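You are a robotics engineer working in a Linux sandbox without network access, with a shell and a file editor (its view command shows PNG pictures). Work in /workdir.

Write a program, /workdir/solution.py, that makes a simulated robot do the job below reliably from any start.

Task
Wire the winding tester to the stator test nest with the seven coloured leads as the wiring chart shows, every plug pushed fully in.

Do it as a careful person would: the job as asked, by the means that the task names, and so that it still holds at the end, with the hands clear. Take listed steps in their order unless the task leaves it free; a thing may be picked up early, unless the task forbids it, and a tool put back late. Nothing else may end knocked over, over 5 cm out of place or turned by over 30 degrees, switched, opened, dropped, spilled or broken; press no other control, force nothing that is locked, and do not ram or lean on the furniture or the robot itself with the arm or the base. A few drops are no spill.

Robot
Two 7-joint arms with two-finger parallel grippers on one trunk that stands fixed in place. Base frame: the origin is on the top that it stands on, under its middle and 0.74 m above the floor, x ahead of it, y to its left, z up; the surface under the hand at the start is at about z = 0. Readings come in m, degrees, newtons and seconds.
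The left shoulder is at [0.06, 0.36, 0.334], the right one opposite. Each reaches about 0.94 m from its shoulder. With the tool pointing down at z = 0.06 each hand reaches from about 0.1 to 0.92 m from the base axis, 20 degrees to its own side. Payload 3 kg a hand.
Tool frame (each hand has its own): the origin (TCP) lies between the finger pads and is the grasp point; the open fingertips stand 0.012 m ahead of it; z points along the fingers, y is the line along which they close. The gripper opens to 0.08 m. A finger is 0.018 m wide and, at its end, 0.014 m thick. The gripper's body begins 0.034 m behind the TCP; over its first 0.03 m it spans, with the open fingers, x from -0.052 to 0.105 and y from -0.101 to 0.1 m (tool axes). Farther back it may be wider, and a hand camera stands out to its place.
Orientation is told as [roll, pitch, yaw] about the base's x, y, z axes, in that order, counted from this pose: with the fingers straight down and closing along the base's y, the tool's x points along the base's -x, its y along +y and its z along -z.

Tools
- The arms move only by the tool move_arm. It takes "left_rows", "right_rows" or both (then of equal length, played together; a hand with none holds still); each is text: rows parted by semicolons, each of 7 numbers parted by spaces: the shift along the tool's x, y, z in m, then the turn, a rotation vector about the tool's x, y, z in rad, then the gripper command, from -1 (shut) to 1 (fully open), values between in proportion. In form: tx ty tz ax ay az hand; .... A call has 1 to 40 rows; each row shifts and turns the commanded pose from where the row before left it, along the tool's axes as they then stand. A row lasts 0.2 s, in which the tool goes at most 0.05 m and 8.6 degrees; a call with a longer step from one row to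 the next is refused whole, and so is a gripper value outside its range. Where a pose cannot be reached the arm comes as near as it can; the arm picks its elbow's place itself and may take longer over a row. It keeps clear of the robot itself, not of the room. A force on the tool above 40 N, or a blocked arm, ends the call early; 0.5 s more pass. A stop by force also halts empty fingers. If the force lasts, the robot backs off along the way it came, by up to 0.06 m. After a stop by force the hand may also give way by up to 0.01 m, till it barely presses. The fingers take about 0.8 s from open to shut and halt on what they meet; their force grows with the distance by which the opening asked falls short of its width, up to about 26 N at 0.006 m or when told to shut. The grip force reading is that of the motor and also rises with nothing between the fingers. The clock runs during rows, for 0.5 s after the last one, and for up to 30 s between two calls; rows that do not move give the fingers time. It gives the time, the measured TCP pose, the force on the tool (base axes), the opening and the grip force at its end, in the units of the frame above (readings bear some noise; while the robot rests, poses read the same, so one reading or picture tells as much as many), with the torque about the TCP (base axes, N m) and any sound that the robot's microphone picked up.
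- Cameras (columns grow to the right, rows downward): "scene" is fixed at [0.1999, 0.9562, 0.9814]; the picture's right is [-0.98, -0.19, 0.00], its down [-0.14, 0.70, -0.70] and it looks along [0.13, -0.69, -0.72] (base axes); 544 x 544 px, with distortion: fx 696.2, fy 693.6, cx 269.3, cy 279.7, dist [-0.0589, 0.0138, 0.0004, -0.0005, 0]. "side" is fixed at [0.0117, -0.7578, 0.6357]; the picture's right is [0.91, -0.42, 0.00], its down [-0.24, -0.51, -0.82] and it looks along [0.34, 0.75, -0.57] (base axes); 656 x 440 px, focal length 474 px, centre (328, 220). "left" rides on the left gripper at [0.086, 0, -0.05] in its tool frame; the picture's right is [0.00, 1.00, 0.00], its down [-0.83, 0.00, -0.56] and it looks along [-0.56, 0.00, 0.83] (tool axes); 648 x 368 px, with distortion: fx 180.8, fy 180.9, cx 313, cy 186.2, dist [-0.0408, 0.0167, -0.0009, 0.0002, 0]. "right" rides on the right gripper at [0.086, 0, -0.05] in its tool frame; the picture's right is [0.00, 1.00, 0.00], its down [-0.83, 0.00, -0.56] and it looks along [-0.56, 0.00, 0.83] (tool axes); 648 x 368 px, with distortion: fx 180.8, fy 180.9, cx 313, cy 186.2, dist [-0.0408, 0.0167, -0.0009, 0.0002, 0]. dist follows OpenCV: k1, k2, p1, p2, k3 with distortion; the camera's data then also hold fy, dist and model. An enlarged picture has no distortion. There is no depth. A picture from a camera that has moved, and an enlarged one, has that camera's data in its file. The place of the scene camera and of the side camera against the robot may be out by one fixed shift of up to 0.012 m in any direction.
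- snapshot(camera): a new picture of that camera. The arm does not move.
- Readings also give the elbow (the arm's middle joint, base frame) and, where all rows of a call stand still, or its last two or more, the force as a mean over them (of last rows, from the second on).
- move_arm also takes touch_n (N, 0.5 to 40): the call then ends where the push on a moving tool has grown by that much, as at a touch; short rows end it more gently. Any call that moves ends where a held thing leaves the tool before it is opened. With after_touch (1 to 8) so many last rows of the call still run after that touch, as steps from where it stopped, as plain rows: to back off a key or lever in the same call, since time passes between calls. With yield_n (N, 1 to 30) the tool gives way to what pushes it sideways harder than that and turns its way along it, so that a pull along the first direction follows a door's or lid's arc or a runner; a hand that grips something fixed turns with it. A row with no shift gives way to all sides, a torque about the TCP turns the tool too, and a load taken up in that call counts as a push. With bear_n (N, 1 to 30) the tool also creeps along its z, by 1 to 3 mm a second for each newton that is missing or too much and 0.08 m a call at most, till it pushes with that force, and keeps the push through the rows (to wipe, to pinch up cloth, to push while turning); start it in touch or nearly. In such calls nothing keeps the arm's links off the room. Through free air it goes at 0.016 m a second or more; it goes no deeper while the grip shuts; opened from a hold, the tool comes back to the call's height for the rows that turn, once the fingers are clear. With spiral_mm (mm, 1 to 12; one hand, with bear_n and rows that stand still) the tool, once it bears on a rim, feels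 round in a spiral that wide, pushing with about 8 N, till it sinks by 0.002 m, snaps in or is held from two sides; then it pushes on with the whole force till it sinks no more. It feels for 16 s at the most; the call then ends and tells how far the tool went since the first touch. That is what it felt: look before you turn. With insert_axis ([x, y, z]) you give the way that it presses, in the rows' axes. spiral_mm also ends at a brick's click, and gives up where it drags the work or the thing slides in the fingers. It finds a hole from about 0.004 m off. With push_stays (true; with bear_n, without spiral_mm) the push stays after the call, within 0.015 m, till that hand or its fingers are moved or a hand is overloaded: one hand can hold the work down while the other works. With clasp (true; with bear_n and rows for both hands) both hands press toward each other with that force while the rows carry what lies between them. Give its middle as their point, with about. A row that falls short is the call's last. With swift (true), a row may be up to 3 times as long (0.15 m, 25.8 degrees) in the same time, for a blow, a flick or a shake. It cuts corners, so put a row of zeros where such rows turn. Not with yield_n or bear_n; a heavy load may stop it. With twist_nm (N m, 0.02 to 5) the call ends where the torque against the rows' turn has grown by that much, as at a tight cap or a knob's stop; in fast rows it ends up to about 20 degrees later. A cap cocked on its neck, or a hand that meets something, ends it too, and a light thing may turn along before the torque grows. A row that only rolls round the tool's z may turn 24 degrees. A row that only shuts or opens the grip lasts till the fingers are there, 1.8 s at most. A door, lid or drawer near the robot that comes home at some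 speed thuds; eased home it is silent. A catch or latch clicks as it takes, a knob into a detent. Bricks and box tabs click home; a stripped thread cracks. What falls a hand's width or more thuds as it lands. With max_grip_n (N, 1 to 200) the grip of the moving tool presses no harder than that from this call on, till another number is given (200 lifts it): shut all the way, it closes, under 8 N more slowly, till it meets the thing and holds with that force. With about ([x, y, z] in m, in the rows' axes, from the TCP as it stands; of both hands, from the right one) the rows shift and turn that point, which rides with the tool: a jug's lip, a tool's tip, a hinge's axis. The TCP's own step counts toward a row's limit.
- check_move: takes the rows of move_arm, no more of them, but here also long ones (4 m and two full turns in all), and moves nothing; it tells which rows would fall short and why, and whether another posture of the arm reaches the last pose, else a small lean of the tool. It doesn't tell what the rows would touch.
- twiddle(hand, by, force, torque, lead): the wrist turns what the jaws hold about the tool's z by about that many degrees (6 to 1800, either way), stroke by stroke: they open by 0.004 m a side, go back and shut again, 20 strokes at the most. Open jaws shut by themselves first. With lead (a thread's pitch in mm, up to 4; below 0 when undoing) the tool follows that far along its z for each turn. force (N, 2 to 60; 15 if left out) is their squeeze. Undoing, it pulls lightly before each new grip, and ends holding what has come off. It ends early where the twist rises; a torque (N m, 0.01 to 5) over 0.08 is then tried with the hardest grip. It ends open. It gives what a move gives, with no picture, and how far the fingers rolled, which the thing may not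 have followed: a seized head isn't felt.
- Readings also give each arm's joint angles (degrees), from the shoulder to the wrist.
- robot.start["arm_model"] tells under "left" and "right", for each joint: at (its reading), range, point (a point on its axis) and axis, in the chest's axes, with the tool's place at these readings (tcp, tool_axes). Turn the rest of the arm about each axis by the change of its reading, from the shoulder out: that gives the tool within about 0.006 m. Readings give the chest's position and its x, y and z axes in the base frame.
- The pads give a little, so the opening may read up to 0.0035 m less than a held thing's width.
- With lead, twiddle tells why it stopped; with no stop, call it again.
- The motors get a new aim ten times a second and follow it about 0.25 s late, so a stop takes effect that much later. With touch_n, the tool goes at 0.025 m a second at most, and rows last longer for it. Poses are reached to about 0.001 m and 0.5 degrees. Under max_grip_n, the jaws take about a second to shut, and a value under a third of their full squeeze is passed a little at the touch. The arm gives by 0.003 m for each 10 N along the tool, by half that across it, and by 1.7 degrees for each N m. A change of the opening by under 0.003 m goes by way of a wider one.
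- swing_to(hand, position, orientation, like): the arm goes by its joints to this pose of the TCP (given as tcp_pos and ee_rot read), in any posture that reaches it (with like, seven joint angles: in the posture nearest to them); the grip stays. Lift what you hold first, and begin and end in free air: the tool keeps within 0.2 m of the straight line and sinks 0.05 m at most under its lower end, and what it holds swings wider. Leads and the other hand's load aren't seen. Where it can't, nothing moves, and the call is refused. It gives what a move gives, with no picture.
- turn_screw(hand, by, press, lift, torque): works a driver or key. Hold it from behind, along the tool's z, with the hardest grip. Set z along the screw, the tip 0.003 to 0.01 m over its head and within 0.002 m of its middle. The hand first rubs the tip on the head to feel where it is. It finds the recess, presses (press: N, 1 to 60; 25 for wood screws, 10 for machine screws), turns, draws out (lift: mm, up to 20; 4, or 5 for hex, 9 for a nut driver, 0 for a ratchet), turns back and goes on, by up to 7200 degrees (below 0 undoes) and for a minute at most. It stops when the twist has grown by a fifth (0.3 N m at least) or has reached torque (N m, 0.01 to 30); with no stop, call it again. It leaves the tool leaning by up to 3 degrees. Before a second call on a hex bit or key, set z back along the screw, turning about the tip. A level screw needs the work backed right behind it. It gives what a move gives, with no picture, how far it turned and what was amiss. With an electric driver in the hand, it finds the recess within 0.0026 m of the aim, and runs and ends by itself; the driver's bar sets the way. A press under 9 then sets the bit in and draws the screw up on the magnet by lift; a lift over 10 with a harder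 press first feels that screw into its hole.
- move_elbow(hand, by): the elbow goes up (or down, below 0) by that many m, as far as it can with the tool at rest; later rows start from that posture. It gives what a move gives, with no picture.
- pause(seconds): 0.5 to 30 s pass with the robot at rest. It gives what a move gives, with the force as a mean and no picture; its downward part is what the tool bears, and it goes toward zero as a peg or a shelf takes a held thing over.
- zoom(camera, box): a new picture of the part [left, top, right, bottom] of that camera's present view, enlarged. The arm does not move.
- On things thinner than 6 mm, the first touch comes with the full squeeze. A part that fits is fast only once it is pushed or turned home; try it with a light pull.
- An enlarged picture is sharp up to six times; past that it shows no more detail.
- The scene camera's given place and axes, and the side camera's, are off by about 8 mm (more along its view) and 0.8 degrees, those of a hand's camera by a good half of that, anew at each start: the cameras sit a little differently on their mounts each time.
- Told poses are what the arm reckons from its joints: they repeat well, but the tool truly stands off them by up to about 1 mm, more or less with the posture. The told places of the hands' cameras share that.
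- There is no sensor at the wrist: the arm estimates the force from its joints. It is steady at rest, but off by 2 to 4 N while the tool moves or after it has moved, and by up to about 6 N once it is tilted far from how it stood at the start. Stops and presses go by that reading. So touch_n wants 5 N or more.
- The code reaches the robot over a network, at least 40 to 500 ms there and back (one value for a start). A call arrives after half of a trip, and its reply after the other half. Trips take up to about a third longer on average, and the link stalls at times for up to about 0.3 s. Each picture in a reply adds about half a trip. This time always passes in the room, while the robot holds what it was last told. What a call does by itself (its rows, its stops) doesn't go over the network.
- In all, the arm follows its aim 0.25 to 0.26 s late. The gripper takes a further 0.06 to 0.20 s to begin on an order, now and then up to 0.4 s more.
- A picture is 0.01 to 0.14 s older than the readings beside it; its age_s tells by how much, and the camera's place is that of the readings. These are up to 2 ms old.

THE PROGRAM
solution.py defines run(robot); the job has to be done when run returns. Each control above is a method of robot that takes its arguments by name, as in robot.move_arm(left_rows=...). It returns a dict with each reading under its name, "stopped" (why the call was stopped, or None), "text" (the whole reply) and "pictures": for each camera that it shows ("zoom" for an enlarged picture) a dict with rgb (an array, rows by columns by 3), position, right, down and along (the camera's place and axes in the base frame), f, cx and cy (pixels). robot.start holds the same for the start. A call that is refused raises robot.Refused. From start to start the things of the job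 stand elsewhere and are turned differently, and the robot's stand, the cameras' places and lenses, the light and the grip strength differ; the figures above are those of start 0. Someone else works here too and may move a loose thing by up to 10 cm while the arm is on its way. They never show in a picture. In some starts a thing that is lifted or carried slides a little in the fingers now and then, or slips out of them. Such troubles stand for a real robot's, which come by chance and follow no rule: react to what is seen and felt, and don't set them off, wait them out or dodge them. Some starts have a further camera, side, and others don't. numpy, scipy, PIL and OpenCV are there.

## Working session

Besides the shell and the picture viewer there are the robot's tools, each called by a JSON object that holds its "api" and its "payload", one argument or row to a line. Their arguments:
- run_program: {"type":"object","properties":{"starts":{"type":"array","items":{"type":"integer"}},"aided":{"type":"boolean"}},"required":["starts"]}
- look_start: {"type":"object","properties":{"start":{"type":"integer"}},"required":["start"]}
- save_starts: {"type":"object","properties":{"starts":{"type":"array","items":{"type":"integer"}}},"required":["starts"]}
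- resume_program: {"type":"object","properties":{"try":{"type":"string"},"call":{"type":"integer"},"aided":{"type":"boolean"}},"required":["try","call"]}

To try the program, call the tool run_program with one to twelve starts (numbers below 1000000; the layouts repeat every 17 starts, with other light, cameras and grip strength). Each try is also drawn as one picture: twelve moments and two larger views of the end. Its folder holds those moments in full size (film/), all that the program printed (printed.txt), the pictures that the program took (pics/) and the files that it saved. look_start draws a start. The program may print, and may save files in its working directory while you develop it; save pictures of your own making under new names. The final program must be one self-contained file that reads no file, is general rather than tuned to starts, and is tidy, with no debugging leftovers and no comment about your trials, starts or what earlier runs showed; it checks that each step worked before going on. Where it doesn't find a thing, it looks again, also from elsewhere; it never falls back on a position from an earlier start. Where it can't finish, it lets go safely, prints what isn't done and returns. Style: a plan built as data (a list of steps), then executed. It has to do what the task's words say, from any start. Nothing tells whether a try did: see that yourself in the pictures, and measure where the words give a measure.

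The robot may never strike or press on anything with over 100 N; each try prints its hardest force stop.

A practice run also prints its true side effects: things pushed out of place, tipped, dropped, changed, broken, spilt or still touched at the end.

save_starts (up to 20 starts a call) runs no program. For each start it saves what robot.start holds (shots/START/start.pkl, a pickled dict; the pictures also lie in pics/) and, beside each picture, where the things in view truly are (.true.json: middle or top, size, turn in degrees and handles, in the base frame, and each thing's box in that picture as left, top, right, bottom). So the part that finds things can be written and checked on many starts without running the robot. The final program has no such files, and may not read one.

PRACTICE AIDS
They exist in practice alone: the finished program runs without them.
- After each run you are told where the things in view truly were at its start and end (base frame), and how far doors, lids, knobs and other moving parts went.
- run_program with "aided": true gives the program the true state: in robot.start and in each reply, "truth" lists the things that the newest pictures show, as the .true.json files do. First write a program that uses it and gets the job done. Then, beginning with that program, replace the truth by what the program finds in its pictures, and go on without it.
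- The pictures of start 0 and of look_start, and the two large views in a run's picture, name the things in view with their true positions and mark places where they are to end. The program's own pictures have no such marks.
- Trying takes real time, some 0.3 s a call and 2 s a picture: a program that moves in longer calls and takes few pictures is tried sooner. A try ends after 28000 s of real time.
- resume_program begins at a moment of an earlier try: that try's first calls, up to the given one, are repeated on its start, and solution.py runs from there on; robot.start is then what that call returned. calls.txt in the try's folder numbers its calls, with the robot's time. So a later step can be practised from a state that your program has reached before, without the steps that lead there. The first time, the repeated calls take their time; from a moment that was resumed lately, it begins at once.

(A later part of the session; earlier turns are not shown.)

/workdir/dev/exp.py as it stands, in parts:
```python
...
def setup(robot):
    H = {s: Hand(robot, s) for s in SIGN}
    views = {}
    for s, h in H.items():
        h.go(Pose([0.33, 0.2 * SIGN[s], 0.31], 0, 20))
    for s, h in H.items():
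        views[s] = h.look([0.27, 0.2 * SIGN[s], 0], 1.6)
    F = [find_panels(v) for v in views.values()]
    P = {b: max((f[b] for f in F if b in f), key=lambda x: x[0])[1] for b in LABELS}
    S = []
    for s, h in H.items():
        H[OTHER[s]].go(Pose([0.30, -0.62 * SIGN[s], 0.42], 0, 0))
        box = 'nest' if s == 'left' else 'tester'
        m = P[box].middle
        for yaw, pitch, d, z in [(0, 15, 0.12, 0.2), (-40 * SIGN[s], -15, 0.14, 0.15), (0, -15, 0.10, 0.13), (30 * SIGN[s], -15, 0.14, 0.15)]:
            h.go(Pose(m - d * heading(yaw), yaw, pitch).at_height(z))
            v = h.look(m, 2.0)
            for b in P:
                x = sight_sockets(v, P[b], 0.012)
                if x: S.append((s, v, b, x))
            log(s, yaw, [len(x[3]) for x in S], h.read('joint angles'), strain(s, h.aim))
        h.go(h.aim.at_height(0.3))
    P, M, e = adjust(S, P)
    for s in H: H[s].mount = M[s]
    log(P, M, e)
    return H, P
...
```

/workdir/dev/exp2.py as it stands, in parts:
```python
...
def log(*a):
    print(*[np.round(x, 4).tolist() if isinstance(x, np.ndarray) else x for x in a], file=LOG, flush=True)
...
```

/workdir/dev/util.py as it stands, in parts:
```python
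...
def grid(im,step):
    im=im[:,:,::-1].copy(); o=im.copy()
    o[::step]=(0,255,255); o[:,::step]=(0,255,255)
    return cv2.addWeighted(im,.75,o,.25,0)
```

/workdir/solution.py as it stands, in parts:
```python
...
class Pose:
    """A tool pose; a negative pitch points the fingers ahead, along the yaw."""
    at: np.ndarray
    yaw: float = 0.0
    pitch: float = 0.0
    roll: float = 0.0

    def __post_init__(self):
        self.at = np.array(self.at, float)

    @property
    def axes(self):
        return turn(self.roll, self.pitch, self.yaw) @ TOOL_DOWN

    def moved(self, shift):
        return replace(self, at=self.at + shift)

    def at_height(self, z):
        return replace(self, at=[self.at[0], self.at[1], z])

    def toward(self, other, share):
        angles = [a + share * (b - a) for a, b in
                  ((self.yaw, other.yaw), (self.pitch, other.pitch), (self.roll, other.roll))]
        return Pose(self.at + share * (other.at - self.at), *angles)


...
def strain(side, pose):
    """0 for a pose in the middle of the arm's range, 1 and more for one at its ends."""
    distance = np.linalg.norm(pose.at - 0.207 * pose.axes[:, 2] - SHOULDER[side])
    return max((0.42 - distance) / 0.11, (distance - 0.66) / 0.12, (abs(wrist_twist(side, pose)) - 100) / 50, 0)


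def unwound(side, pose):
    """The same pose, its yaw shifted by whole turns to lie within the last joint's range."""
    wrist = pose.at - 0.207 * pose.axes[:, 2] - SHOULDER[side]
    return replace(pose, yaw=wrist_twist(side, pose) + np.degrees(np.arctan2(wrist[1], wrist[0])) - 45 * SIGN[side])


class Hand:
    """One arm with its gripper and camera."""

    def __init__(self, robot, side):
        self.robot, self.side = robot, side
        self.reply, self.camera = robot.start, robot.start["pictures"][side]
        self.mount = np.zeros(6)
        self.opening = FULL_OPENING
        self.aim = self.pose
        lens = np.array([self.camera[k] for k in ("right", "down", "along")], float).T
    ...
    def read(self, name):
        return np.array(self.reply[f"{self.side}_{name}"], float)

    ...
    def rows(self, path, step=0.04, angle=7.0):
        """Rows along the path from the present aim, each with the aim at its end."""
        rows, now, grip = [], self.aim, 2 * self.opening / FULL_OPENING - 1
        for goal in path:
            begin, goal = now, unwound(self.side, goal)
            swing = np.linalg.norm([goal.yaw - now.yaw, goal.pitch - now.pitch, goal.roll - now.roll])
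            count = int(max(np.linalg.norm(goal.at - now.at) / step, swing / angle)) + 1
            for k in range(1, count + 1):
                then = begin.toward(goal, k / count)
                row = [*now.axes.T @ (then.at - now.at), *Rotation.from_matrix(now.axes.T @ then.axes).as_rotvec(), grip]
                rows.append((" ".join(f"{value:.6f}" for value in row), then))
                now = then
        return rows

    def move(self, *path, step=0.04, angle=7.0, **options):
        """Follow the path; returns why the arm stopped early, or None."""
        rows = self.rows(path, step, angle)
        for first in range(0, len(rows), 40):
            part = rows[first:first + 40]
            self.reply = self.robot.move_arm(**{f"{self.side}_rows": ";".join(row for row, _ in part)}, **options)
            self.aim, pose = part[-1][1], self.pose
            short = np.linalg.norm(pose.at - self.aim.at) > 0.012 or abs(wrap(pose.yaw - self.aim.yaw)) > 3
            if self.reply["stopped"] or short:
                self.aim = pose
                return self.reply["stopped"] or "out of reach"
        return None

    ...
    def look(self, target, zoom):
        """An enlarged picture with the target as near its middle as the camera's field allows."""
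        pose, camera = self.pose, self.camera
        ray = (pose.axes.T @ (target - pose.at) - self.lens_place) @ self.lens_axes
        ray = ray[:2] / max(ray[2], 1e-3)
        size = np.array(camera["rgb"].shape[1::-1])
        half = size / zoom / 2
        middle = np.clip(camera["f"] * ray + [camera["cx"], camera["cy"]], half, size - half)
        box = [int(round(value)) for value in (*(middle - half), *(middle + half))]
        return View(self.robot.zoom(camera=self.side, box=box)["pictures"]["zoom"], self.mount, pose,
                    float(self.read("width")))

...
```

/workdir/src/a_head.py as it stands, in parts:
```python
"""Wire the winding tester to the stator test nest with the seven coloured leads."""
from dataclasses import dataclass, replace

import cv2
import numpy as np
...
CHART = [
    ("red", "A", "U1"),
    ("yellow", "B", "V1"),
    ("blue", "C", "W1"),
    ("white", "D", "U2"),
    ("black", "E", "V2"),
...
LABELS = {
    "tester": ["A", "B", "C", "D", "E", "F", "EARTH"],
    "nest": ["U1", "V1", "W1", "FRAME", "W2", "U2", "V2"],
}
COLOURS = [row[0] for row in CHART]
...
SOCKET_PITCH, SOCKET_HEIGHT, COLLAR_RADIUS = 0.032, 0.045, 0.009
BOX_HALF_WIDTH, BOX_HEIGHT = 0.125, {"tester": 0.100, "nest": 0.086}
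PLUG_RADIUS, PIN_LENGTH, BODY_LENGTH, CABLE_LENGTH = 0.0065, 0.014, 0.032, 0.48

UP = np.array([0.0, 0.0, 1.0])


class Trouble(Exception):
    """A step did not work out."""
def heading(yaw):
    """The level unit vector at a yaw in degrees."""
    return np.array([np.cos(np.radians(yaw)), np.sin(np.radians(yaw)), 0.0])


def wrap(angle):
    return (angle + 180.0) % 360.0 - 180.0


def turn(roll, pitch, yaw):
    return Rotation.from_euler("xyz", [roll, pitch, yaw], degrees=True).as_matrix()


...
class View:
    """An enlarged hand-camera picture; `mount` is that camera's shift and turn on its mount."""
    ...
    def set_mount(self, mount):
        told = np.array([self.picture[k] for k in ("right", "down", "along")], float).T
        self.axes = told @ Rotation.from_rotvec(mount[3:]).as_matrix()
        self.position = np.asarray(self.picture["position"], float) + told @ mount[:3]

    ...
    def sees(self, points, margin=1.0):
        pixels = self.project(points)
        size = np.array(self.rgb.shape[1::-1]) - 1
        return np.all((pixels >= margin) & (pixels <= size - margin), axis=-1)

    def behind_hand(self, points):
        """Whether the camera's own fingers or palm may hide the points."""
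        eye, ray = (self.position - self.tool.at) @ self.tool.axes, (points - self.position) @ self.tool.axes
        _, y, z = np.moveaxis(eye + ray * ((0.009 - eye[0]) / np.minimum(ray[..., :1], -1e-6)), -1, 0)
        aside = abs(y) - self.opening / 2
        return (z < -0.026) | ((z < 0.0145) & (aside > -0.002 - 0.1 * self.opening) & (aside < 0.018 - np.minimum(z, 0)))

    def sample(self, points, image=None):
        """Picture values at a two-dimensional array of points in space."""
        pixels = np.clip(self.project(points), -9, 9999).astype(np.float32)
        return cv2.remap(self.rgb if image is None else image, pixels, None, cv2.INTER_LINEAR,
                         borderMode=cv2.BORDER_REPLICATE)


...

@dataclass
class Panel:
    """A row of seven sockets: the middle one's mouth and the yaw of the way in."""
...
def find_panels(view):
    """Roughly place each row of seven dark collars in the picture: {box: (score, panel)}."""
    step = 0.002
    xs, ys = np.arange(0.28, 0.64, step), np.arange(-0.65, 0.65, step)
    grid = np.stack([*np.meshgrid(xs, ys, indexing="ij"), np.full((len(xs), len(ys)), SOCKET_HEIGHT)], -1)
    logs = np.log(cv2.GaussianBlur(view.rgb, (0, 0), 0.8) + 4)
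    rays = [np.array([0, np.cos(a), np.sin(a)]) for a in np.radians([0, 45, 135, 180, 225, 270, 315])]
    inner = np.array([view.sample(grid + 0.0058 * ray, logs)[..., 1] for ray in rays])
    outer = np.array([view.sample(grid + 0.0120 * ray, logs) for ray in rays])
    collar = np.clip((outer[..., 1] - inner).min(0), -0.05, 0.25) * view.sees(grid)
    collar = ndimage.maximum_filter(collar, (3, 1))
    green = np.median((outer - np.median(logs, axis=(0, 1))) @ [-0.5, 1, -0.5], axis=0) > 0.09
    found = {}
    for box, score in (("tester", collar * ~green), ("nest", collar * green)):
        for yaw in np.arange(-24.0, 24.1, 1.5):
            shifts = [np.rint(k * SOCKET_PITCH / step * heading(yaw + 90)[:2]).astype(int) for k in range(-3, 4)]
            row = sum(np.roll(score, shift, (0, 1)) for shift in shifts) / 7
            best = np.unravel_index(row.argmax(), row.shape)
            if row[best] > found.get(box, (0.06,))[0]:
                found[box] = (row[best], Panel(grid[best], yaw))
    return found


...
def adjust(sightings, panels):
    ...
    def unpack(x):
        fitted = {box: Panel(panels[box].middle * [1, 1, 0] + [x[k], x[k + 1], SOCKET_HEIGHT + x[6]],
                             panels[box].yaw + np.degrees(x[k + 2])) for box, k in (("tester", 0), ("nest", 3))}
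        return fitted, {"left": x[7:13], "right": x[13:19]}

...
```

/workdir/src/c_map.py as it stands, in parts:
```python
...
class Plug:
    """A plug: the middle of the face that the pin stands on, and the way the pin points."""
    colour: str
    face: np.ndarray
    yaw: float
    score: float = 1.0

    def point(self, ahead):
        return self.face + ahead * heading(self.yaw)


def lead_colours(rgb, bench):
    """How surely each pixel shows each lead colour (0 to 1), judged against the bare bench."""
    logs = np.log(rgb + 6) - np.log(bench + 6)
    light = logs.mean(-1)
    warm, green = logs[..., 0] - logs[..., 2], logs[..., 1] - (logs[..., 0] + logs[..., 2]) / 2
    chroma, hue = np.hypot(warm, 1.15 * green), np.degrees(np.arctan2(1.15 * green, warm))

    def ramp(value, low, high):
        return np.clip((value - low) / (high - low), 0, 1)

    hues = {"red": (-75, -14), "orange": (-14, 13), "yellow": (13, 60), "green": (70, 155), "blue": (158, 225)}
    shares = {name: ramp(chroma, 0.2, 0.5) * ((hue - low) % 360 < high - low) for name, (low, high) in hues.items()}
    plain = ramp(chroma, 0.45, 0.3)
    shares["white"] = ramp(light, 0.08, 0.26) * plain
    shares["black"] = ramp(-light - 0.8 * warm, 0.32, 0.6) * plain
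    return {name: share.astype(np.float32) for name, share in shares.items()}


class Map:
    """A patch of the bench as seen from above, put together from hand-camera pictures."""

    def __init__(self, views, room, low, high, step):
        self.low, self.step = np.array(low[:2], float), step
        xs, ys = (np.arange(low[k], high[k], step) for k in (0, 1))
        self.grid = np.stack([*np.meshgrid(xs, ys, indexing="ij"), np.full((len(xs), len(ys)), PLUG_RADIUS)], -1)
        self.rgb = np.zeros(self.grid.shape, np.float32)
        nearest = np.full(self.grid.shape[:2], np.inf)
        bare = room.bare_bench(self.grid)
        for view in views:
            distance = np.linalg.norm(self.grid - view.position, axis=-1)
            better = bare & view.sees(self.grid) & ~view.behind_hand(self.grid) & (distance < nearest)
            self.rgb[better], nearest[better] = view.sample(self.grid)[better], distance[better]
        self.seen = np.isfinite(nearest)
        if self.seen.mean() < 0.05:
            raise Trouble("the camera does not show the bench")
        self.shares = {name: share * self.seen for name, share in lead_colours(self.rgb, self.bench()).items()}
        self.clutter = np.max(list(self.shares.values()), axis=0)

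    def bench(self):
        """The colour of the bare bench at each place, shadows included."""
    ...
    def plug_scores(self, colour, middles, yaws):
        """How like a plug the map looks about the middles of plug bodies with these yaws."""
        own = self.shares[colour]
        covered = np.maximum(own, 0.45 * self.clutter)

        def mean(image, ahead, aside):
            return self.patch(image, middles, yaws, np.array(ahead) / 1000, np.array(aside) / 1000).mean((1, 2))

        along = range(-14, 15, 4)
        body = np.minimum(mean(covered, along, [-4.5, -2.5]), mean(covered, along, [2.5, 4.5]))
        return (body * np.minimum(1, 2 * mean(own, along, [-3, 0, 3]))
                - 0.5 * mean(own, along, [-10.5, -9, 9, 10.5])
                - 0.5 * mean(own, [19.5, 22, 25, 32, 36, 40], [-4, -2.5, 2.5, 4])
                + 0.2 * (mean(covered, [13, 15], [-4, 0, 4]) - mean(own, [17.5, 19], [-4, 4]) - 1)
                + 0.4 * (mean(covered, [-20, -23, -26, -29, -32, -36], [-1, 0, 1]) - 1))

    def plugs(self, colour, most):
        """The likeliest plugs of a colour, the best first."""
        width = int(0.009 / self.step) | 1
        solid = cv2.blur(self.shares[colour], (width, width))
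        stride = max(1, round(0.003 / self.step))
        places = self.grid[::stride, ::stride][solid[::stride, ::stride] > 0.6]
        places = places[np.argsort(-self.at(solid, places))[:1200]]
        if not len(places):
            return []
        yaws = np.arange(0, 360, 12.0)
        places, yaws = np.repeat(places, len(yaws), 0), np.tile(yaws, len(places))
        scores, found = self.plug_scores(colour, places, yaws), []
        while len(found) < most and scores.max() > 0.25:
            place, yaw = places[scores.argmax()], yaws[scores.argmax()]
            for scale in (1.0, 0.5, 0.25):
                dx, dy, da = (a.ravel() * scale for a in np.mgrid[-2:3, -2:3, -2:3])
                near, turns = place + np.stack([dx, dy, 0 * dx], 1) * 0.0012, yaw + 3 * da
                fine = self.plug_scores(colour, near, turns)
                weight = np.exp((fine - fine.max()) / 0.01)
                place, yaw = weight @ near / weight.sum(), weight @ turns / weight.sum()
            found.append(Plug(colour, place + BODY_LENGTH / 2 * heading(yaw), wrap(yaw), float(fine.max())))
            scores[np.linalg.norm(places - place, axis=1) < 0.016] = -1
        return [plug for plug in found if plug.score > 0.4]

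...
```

```bash
cd /workdir && mv src/c_map.py src/d_map.py && mv src/d_room.py src/c_room.py && python3 - <<'EOF'
import re
p='src/a_head.py'; s=open(p).read()
s=s.replace('''from dataclasses import dataclass, replace
''','''from dataclasses import dataclass, replace
from itertools import product
''')
s=s.replace('''PLUG_RADIUS, PIN_LENGTH, BODY_LENGTH, CABLE_LENGTH = 0.0065, 0.014, 0.032, 0.48
''','''PLUG_RADIUS, PIN_LENGTH, BODY_LENGTH, PLUG_LENGTH, CABLE_LENGTH = 0.0065, 0.014, 0.032, 0.046, 0.48
''')
s=s.replace('''    return np.array([np.cos(np.radians(yaw)), np.sin(np.radians(yaw)), 0.0])
''','''    return np.stack([np.cos(np.radians(yaw)), np.sin(np.radians(yaw)), np.zeros_like(yaw, float)], -1)


def bearing(vector):
    """The yaw in degrees of a vector."""
    return np.degrees(np.arctan2(vector[..., 1], vector[..., 0]))
''')
s=s.replace('''    collar = np.clip((outer[..., 1] - inner).min(0), -0.05, 0.25) * view.sees(grid)
''','''    collar = 0.25 * np.tanh(np.maximum((outer[..., 1] - inner).min(0), -0.05) / 0.25) * view.sees(grid)
''')
s=s.replace('''def turn(roll''','''def ramp(value, low, high):
    """0 at `low`, rising evenly to 1 at `high`."""
    return np.clip((value - low) / (high - low), 0, 1)


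def turn(roll''')
s=s.replace('''UP = np.array([0.0, 0.0, 1.0])
''','''UP, LEVEL = np.array([0.0, 0.0, 1.0]), np.array([1.0, 1.0, 0.0])
''').replace('[1, 1, 0]','LEVEL')
open(p,'w').write(s)
EOF
cat > src/b_hand.py <<'EOF'


# ---------------------------------------------------------------- arms

TOOL_DOWN = np.diag([-1.0, 1.0, -1.0])
SHOULDER = {"left": np.array([0.06, 0.36, 0.334]), "right": np.array([0.06, -0.36, 0.334])}
SIGN = {"left": 1, "right": -1}
OTHER = {"left": "right", "right": "left"}
FULL_OPENING = 0.08


@dataclass
class Pose:
    """A tool pose; a negative pitch points the fingers ahead, along the yaw."""
    at: np.ndarray
    yaw: float = 0.0
    pitch: float = 0.0
    roll: float = 0.0

    def __post_init__(self):
        self.at = np.array(self.at, float)

    @property
    def axes(self):
        return turn(self.roll, self.pitch, self.yaw) @ TOOL_DOWN

    def moved(self, shift):
        return replace(self, at=self.at + shift)

    def at_height(self, z):
        return replace(self, at=[self.at[0], self.at[1], z])

    def steps_to(self, goal, step, angle):
        """The poses on the straight way to the goal, at most `step` and `angle` apart."""
        angles = np.array([self.yaw, self.pitch, self.roll])
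        swing = [goal.yaw, goal.pitch, goal.roll] - angles
        count = int(max(np.linalg.norm(goal.at - self.at) / step, np.linalg.norm(swing) / angle)) + 1
        return [Pose(self.at + share * (goal.at - self.at), *angles + share * swing)
                for share in np.arange(1, count + 1) / count]


class Hand:
    """One arm with its gripper and camera."""

    def __init__(self, robot, side):
        self.robot, self.side, self.sign = robot, side, SIGN[side]
        self.reply, self.camera = robot.start, robot.start["pictures"][side]
        self.mount = np.zeros(6)
        self.opening = FULL_OPENING
        tool = self.pose
        self.lens_axes = tool.axes.T @ np.array([self.camera[k] for k in ("right", "down", "along")], float).T
        self.lens_place = tool.axes.T @ (self.camera["position"] - tool.at)

    def read(self, name):
        return np.array(self.reply[f"{self.side}_{name}"], float)

    @property
    def pose(self):
        roll, pitch, yaw = self.read("ee_rot")
        return self.unwound(Pose(self.read("tcp_pos"), yaw, pitch, roll))

    def wrist(self, pose):
        """The wrist's distance from the shoulder, and the yaw in the middle of the last joint's range."""
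        wrist = pose.at - 0.207 * pose.axes[:, 2] - SHOULDER[self.side]
        return np.linalg.norm(wrist), bearing(wrist) - 45 * self.sign

    def unwound(self, pose):
        """The same pose, its yaw shifted by whole turns to lie within the last joint's range."""
        middle = self.wrist(pose)[1]
        return replace(pose, yaw=middle + wrap(pose.yaw - middle))

    def strain(self, pose):
        """0 for a pose in the middle of the arm's range, 1 and more for one at its ends."""
        distance, middle = self.wrist(pose)
        return max((0.42 - distance) / 0.125, (distance - 0.66) / 0.115, (abs(wrap(pose.yaw - middle)) - 100) / 52, 0)

    def steps(self, path, step, angle):
        """The first pose of the path and the poses on its way through the others."""
        poses = [self.unwound(path[0])]
        for goal in path[1:]:
            poses += poses[-1].steps_to(self.unwound(goal), step, angle)
        return poses

    def rows(self, path, step, angle):
        """The rows that take the tool from where it is along the path."""
        poses, grip = self.steps([self.pose, *path], step, angle), 2 * self.opening / FULL_OPENING - 1
        rows = [[*now.axes.T @ (then.at - now.at), *Rotation.from_matrix(now.axes.T @ then.axes).as_rotvec(), grip]
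                for now, then in zip(poses, poses[1:])]
        return [" ".join(f"{value:.6f}" for value in row) for row in rows]

    def can(self, *path):
        """Whether the arm can follow the path, as far as its joints and the robot's own body go."""
        try:
            reply = self.robot.check_move(**{f"{self.side}_rows": ";".join(self.rows(path, 0.2, 40))})
        except self.robot.Refused:
            return False
        if "fall short" in reply["text"]: log("cannot", reply["text"][:150], path[-1])  #dbg
        return "fall short" not in reply["text"]

    def move(self, *path, step=0.045, angle=7.5, **options):
        """Follow the path; returns why the arm stopped early, or None."""
        rows = self.rows(path, step, angle)
        for first in range(0, len(rows), 40):
            self.reply = self.robot.move_arm(**{f"{self.side}_rows": ";".join(rows[first:first + 40])}, **options)
            if self.reply["stopped"]:
                return self.reply["stopped"]
        return None

    def go(self, *path, **options):
        """Follow the path to its end."""
        stopped, pose = self.move(*path, **options), self.pose
        if stopped or np.linalg.norm(pose.at - path[-1].at) > 0.012 or abs(wrap(pose.yaw - path[-1].yaw)) > 3:
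            log("short", pose, path[-1], self.read("joint angles"), self.reply["text"][:200])  #dbg
            raise Trouble(f"the {self.side} arm stopped: {stopped or 'out of reach'}")

    def grip(self, opening):
        self.opening = opening
        self.move(self.pose)
        return float(self.read("width"))

    def look(self, target, zoom):
        """An enlarged picture with the target as near its middle as the camera's field allows."""
        pose, camera = self.pose, self.camera
        ray = (pose.axes.T @ (target - pose.at) - self.lens_place) @ self.lens_axes
        ray = ray[:2] / max(ray[2], 1e-3)
        size = np.array(camera["rgb"].shape[1::-1])
        half = size / zoom / 2
        middle = np.clip(camera["f"] * ray + [camera["cx"], camera["cy"]], half, size - half)
        box = [int(round(value)) for value in (*(middle - half), *(middle + half))]
        reply = self.robot.zoom(camera=self.side, box=box)
        self.truth = reply.get("truth", [])  #dbg
        return View(reply["pictures"]["zoom"], self.mount, pose, float(self.read("width")))
EOF
cat > src/c_room.py <<'EOF'


# ---------------------------------------------------------------- what the hands must keep clear of

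def box_points(xs, ys, zs, spacing=0.012):
    """Points on the faces of a box."""
    spans = [np.linspace(low, high, int((high - low) / spacing) + 2) for low, high in (xs, ys, zs)]
    points = np.stack(np.meshgrid(*spans), -1).reshape(-1, 3)
    return points[((points == points.min(0)) | (points == points.max(0))).any(1)]


# The hand in its tool's axes: palm, the block before it, camera, wrist and fingers.
HAND_POINTS = np.concatenate([
    box_points((-0.021, 0.021), (-0.103, 0.103), (-0.110, -0.034)),
    box_points((-0.052, -0.028), (-0.019, 0.019), (-0.085, -0.045)),
    box_points((0.078, 0.110), (-0.016, 0.016), (-0.087, -0.052)),
    box_points((-0.044, 0.044), (-0.09, 0.09), (-0.17, -0.115), 0.03),
    box_points((-0.009, 0.009), (-0.028, 0.028), (-0.034, 0.012)),
])


@dataclass
class Solid:
    """An upright block on the bench, its half sizes grown by `radius` all round."""
    middle: np.ndarray
    yaw: float
    half: tuple
    top: float
    radius: float = 0.0

    def distance(self, points):
        local = (points - self.middle) @ heading(self.yaw + np.array([0, 90])).T
        aside = np.linalg.norm(np.maximum(abs(local) - self.half, 0), axis=-1) - self.radius
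        return np.hypot(np.maximum(aside, 0), np.maximum(points[..., 2] - self.top, 0))

    def outline(self, z):
        angles = np.arange(11.25, 360, 22.5)
        corners = np.sign(heading(angles)[:, :2]) * self.half @ heading(self.yaw + np.array([0, 90]))
        return self.middle * LEVEL + corners + self.radius * heading(self.yaw + angles) + z * UP


# The robot's mast with its bracket, and the arms' feet with the berth that the arms keep from them.
ROBOT_SOLIDS = [Solid(np.array([-0.06, 0, 0]), 0, (0.145, 0.035), 0.13), Solid(np.array([-0.03, 0, 0]), 0, (0, 0), 2, 0.06),
                *(Solid(shoulder, 0, (0, 0), 0.45, 0.105) for shoulder in SHOULDER.values())]


class Room:
    """The two boxes, the plugs that are in, and the robot's own feet."""

    def __init__(self, panels):
        self.panels = panels
        self.filled = set()
        self.front = Panel((panels["tester"].middle + panels["nest"].middle) / 2 * LEVEL,
                           (panels["tester"].yaw + panels["nest"].yaw) / 2)
        self.boxes = [Solid(panel.middle + 0.08 * panel.inward, panel.yaw, (0.08, BOX_HALF_WIDTH), BOX_HEIGHT[box])
                      for box, panel in panels.items()]
        self.stator = Solid(panels["nest"].middle + 0.075 * panels["nest"].inward, 0, (0, 0), 0.152, 0.056)
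        self.behind = Solid(self.place(0.625, 0), self.front.yaw, (0.5, 1), 0.4)

    def place(self, depth, aside, z=0.0):
        """The point so far behind the panels' line and to the left of its middle."""
        return (self.front.middle + np.multiply.outer(depth, self.front.inward)
                + np.multiply.outer(aside, self.front.left) + z * UP)

    def depth(self, points):
        return (points - self.front.middle) @ self.front.inward

    def aside(self, points):
        return (points - self.front.middle) @ self.front.left

    def socket(self, colour, box):
        row = CHART[COLOURS.index(colour)]
        return self.panels[box].socket(LABELS[box].index(row[1 if box == "tester" else 2]))

    def open_boxes(self, colour):
        return [box for box in LABELS if (colour, box) not in self.filled]

    def anchor(self, colour):
        """Where the cable leaves the lead's one plug that is in, or None."""
        for box in LABELS:
            if (colour, box) in self.filled:
                return self.socket(colour, box) - PLUG_LENGTH * self.panels[box].inward
        return None

    def plugs(self, length):
        return [Solid(self.socket(colour, box) - length / 2 * self.panels[box].inward, self.panels[box].yaw,
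                      (length / 2, PLUG_RADIUS), SOCKET_HEIGHT + PLUG_RADIUS) for colour, box in sorted(self.filled)]

    def hiders(self):
        """The corner points of each thing that hides bench or could be taken for a loose lead."""
        blocks = [*self.boxes, *(replace(box, middle=box.middle + 0.004 * heading(box.yaw), top=0.01,
                                         half=(0.078, BOX_HALF_WIDTH + 0.018)) for box in self.boxes),
                  replace(ROBOT_SOLIDS[0], top=0.02),
                  *(Solid(shoulder - [0.1, 0, 0], 0, (0.095, 0.005), 0.02, 0.088) for shoulder in SHOULDER.values())]
        return ([np.r_[block.outline(0.004), block.outline(block.top)] for block in blocks]
                + [np.r_[plug.outline(plug.top - 2 * PLUG_RADIUS), plug.outline(plug.top)]
                   for plug in self.plugs(BODY_LENGTH + 0.006)])

    def clearance(self, *poses):
        """The hand's least distance from an obstacle in these poses."""
        points = np.array([pose.at + HAND_POINTS @ pose.axes.T for pose in poses])
        solids = [*self.boxes, self.stator, self.behind, *ROBOT_SOLIDS]
        if self.depth(points).max() > -0.09:
            solids += self.plugs(PLUG_LENGTH + 0.012)
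        return min(solid.distance(points).min() for solid in solids)
EOF
cat > src/d_map.py <<'EOF'


# ---------------------------------------------------------------- the leads on the bench

@dataclass
class Plug:
    """A plug: the middle of the face that the pin stands on, and the way the pin points."""
    colour: str
    face: np.ndarray
    yaw: float
    score: float = 1.0

    def point(self, ahead):
        return self.face + ahead * heading(self.yaw)


def lead_colours(rgb, bench):
    """How surely each pixel shows each lead colour (0 to 1), judged against the bare bench."""
    logs = np.log(rgb + 6) - np.log(bench + 6)
    light = logs.mean(-1)
    warm, green = logs[..., 0] - logs[..., 2], logs[..., 1] - (logs[..., 0] + logs[..., 2]) / 2
    chroma, hue = np.hypot(warm, 1.15 * green), np.degrees(np.arctan2(1.15 * green, warm))
    hues = {"red": (-75, -14), "orange": (-14, 13), "yellow": (13, 60), "green": (70, 155), "blue": (158, 225)}
    shares = {name: ramp(chroma, *((0.14, 0.32) if name == "green" else (0.2, 0.5))) * ((hue - low) % 360 < high - low)
              for name, (low, high) in hues.items()}
    plain = ramp(chroma, 0.45, 0.3) * (1 - shares["green"])
    shares["white"] = ramp(light, 0.08, 0.26) * plain
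    shares["black"] = ramp(-light - 0.8 * warm, 0.32, 0.56) * plain
    return {name: share.astype(np.float32) for name, share in shares.items()}


def bare_bench(rgb, seen, step):
    """The colour of the bench without the leads at each place, shadows included."""
    size, stride = seen.shape[::-1], max(1, round(0.003 / step))
    rgb, seen = rgb[::stride, ::stride], seen[::stride, ::stride]
    tint = np.log(rgb + 6) - np.log(np.median(rgb[seen], axis=0) + 6)
    use = seen & (np.ptp(tint, axis=-1) < 0.2)
    for _ in range(2):
        nearest = ndimage.distance_transform_edt(~use, return_distances=False, return_indices=True)
        smooth = cv2.medianBlur(np.clip(rgb[tuple(nearest)], 0, 255).astype(np.uint8), 15).astype(np.float32)
        use = use & (abs(np.log((rgb + 6) / (smooth + 6)).mean(-1)) < 0.12)
    return cv2.resize(cv2.blur(smooth, (3, 3)), size)


class Map:
    """A patch of the bench as seen from above, put together from hand-camera pictures."""

    def __init__(self, views, room, middle, half, step):
        self.views, self.low, self.step = views, middle[:2] - half, step
        xs, ys = (self.low[k] + np.arange(0, 2 * half[k], step) for k in (0, 1))
        self.grid = np.stack([*np.meshgrid(xs, ys, indexing="ij"), np.full((len(xs), len(ys)), PLUG_RADIUS)], -1)
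        self.shares = {colour: np.zeros(self.grid.shape[:2], np.float32) for colour in COLOURS}
        self.rgb = np.zeros(self.grid.shape, np.float32)  #dbg
        nearest = np.full(self.grid.shape[:2], np.inf)
        for view in views:
            hidden = np.zeros(nearest.shape, np.uint8)
            for corners in room.hiders():
                cells = np.rint((self.flatten(corners, view)[:, :2] - self.low) / step)[:, ::-1].astype(np.int32)
                cv2.fillConvexPoly(hidden, cv2.convexHull(cells), 1)
            seen = (hidden == 0) & view.sees(self.grid) & ~view.behind_hand(self.grid)
            if seen.mean() < 0.05:
                raise Trouble("the camera does not show the bench")
            rgb, distance = view.sample(self.grid), np.linalg.norm(self.grid - view.position, axis=-1)
            better = seen & (distance < nearest)
            nearest[better] = distance[better]
            self.rgb[better] = rgb[better]  #dbg
            for colour, share in lead_colours(rgb, bare_bench(rgb, seen, step)).items():
                self.shares[colour][better] = share[better]
        self.seen = np.isfinite(nearest)
        self.clutter = np.max(list(self.shares.values()), axis=0)

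    def flatten(self, points, view=None):
        """Where points above the bench show on the map."""
        view = view or min(self.views, key=lambda view: np.linalg.norm(view.position - points))
        rays = points - view.position
        return view.position + rays * (PLUG_RADIUS - view.position[2]) / np.minimum(rays[..., 2:], -0.01)

    def others(self, colour):
        """Where there is anything but that lead or bare bench."""
        rest = np.max([share for name, share in self.shares.items() if name != colour], axis=0)
        width = 2 * int(0.0015 / self.step) + 1
        rest *= 1 - cv2.dilate(self.shares[colour], np.ones((width, width), np.uint8))
        return np.maximum(ramp(rest, 0.3, 0.7), 0.3 * ~self.seen).astype(np.float32)

    def at(self, image, points):
        cells = np.moveaxis((np.asarray(points)[..., :2] - self.low) / self.step, -1, 0)
        return ndimage.map_coordinates(image, cells, order=1)

    def mean(self, image, places, yaws, ahead, aside):
        """The mean over a grid, given in mm, that is laid at each place and yaw."""
        along, across = (heading(np.atleast_1d(yaws) + a)[:, None, None] / 1000 for a in (0, 90))
        offsets = np.asarray(ahead)[:, None, None] * along + np.asarray(aside)[None, :, None] * across
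        return self.at(image, np.atleast_2d(places)[:, None, None] + offsets).mean((1, 2))

    def plug_scores(self, colour, covered, middles, yaws):
        """How like a plug the map looks about the middles of plug bodies with these yaws."""
        own, along = self.shares[colour], range(-14, 15, 4)

        def mean(image, ahead, aside):
            return self.mean(image, middles, yaws, ahead, aside)

        body = np.minimum(mean(covered, along, [-4.5, -2.5]), mean(covered, along, [2.5, 4.5]))
        return (body * np.minimum(1, 2 * mean(own, along, [-3, 0, 3]))
                - 0.5 * mean(own, along, [-10.5, -9, 9, 10.5])
                - 0.5 * mean(own, [19.5, 22, 25, 32, 36, 40], [-4, -2.5, 2.5, 4])
                + 0.2 * (mean(covered, [13, 15], [-4, 0, 4]) - mean(own, [17.5, 19], [-4, 4]) - 1)
                + 0.4 * (mean(covered, [-20, -23, -26, -29, -32, -36], [-1, 0, 1]) - 1))

    def plugs(self, colour, most):
        """The likeliest plugs of a colour, the best first."""
        width = int(0.009 / self.step) | 1
        solid = cv2.blur(self.shares[colour], (width, width))
        stride = max(1, round(0.003 / self.step))
        places = self.grid[::stride, ::stride][solid[::stride, ::stride] > 0.6]
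        places = places[np.argsort(-self.at(solid, places))[:1200]]
        if not len(places):
            return []
        yaws, covered = np.arange(0, 360, 12.0), np.maximum(self.shares[colour], 0.45 * self.clutter)
        places, yaws = np.repeat(places, len(yaws), 0), np.tile(yaws, len(places))
        scores, found = self.plug_scores(colour, covered, places, yaws), []
        while len(found) < most and scores.max() > 0.25:
            place, yaw = places[scores.argmax()], yaws[scores.argmax()]
            for scale in (1.0, 0.5, 0.25):
                dx, dy, da = (a.ravel() * scale for a in np.mgrid[-2:3, -2:3, -2:3])
                near, turns = place + np.stack([dx, dy, 0 * dx], 1) * 0.0012, yaw + 3 * da
                fine = self.plug_scores(colour, covered, near, turns)
                weight = np.exp((fine - fine.max()) / 0.01)
                place, yaw = weight @ near / weight.sum(), weight @ turns / weight.sum()
            found.append(Plug(colour, place + BODY_LENGTH / 2 * heading(yaw), wrap(yaw), float(fine.max())))
            scores[np.linalg.norm(places - place + 0.008 * heading(yaw), axis=1) < 0.024] = -1
            scores[scores.argmax()] -= 1e-6
        return sorted((plug for plug in found if plug.score > 0.45), key=lambda plug: -plug.score)

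    def trace(self, colour, start, yaw):
        """A cable's course from a point and direction on, in even steps, for as far as it shows."""
        own = cv2.dilate(self.shares[colour], np.ones((3, 3), np.uint8))
        worth = np.maximum(np.maximum(own, 0.4 * self.clutter), 0.35 * ~self.seen) - 0.5
        turns = np.array([-30, -20, -12, -6, 0, 6, 12, 20, 30.0])
        paths, yaws, sums = (start * LEVEL)[None, None], np.array([yaw]), np.zeros(1)
        best, best_sum = paths[0], 0.0
        for _ in range(int(CABLE_LENGTH / TRACE_STEP)):
            yaws = (yaws[:, None] + turns).ravel()
            paths, way = np.repeat(paths, len(turns), 0), TRACE_STEP * heading(yaws)
            gain = sum(self.at(worth, paths[:, -1] + share * way) for share in (0.33, 0.67, 1)) / 3
            sums = (sums[:, None] - 0.2 * (turns / 30) ** 2).ravel() + gain
            paths = np.concatenate([paths, (paths[:, -1] + way)[:, None]], 1)
            order = np.argsort(-sums)
            cells = np.rint(np.c_[paths[order, -1] / 0.002, yaws[order] / 15])
            keep = order[np.sort(np.unique(cells, axis=0, return_index=True)[1])[:60]]
            paths, yaws, sums = paths[keep], yaws[keep], sums[keep]
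            if sums[0] > best_sum:
                best, best_sum = paths[0], sums[0]
            elif sums[0] < best_sum - 3:
                break
        return best
EOF
python3 - <<'EOF'
p='/workdir/src/d_map.py'; s=open(p).read()
s=s.replace("            scores[scores.argmax()] -= 1e-6\n","")
s=s.replace('''@dataclass
class Plug:''','''TRACE_STEP = 0.008


@dataclass
class Plug:''')
open(p,'w').write(s)
EOF
```

```text
(no output)
```

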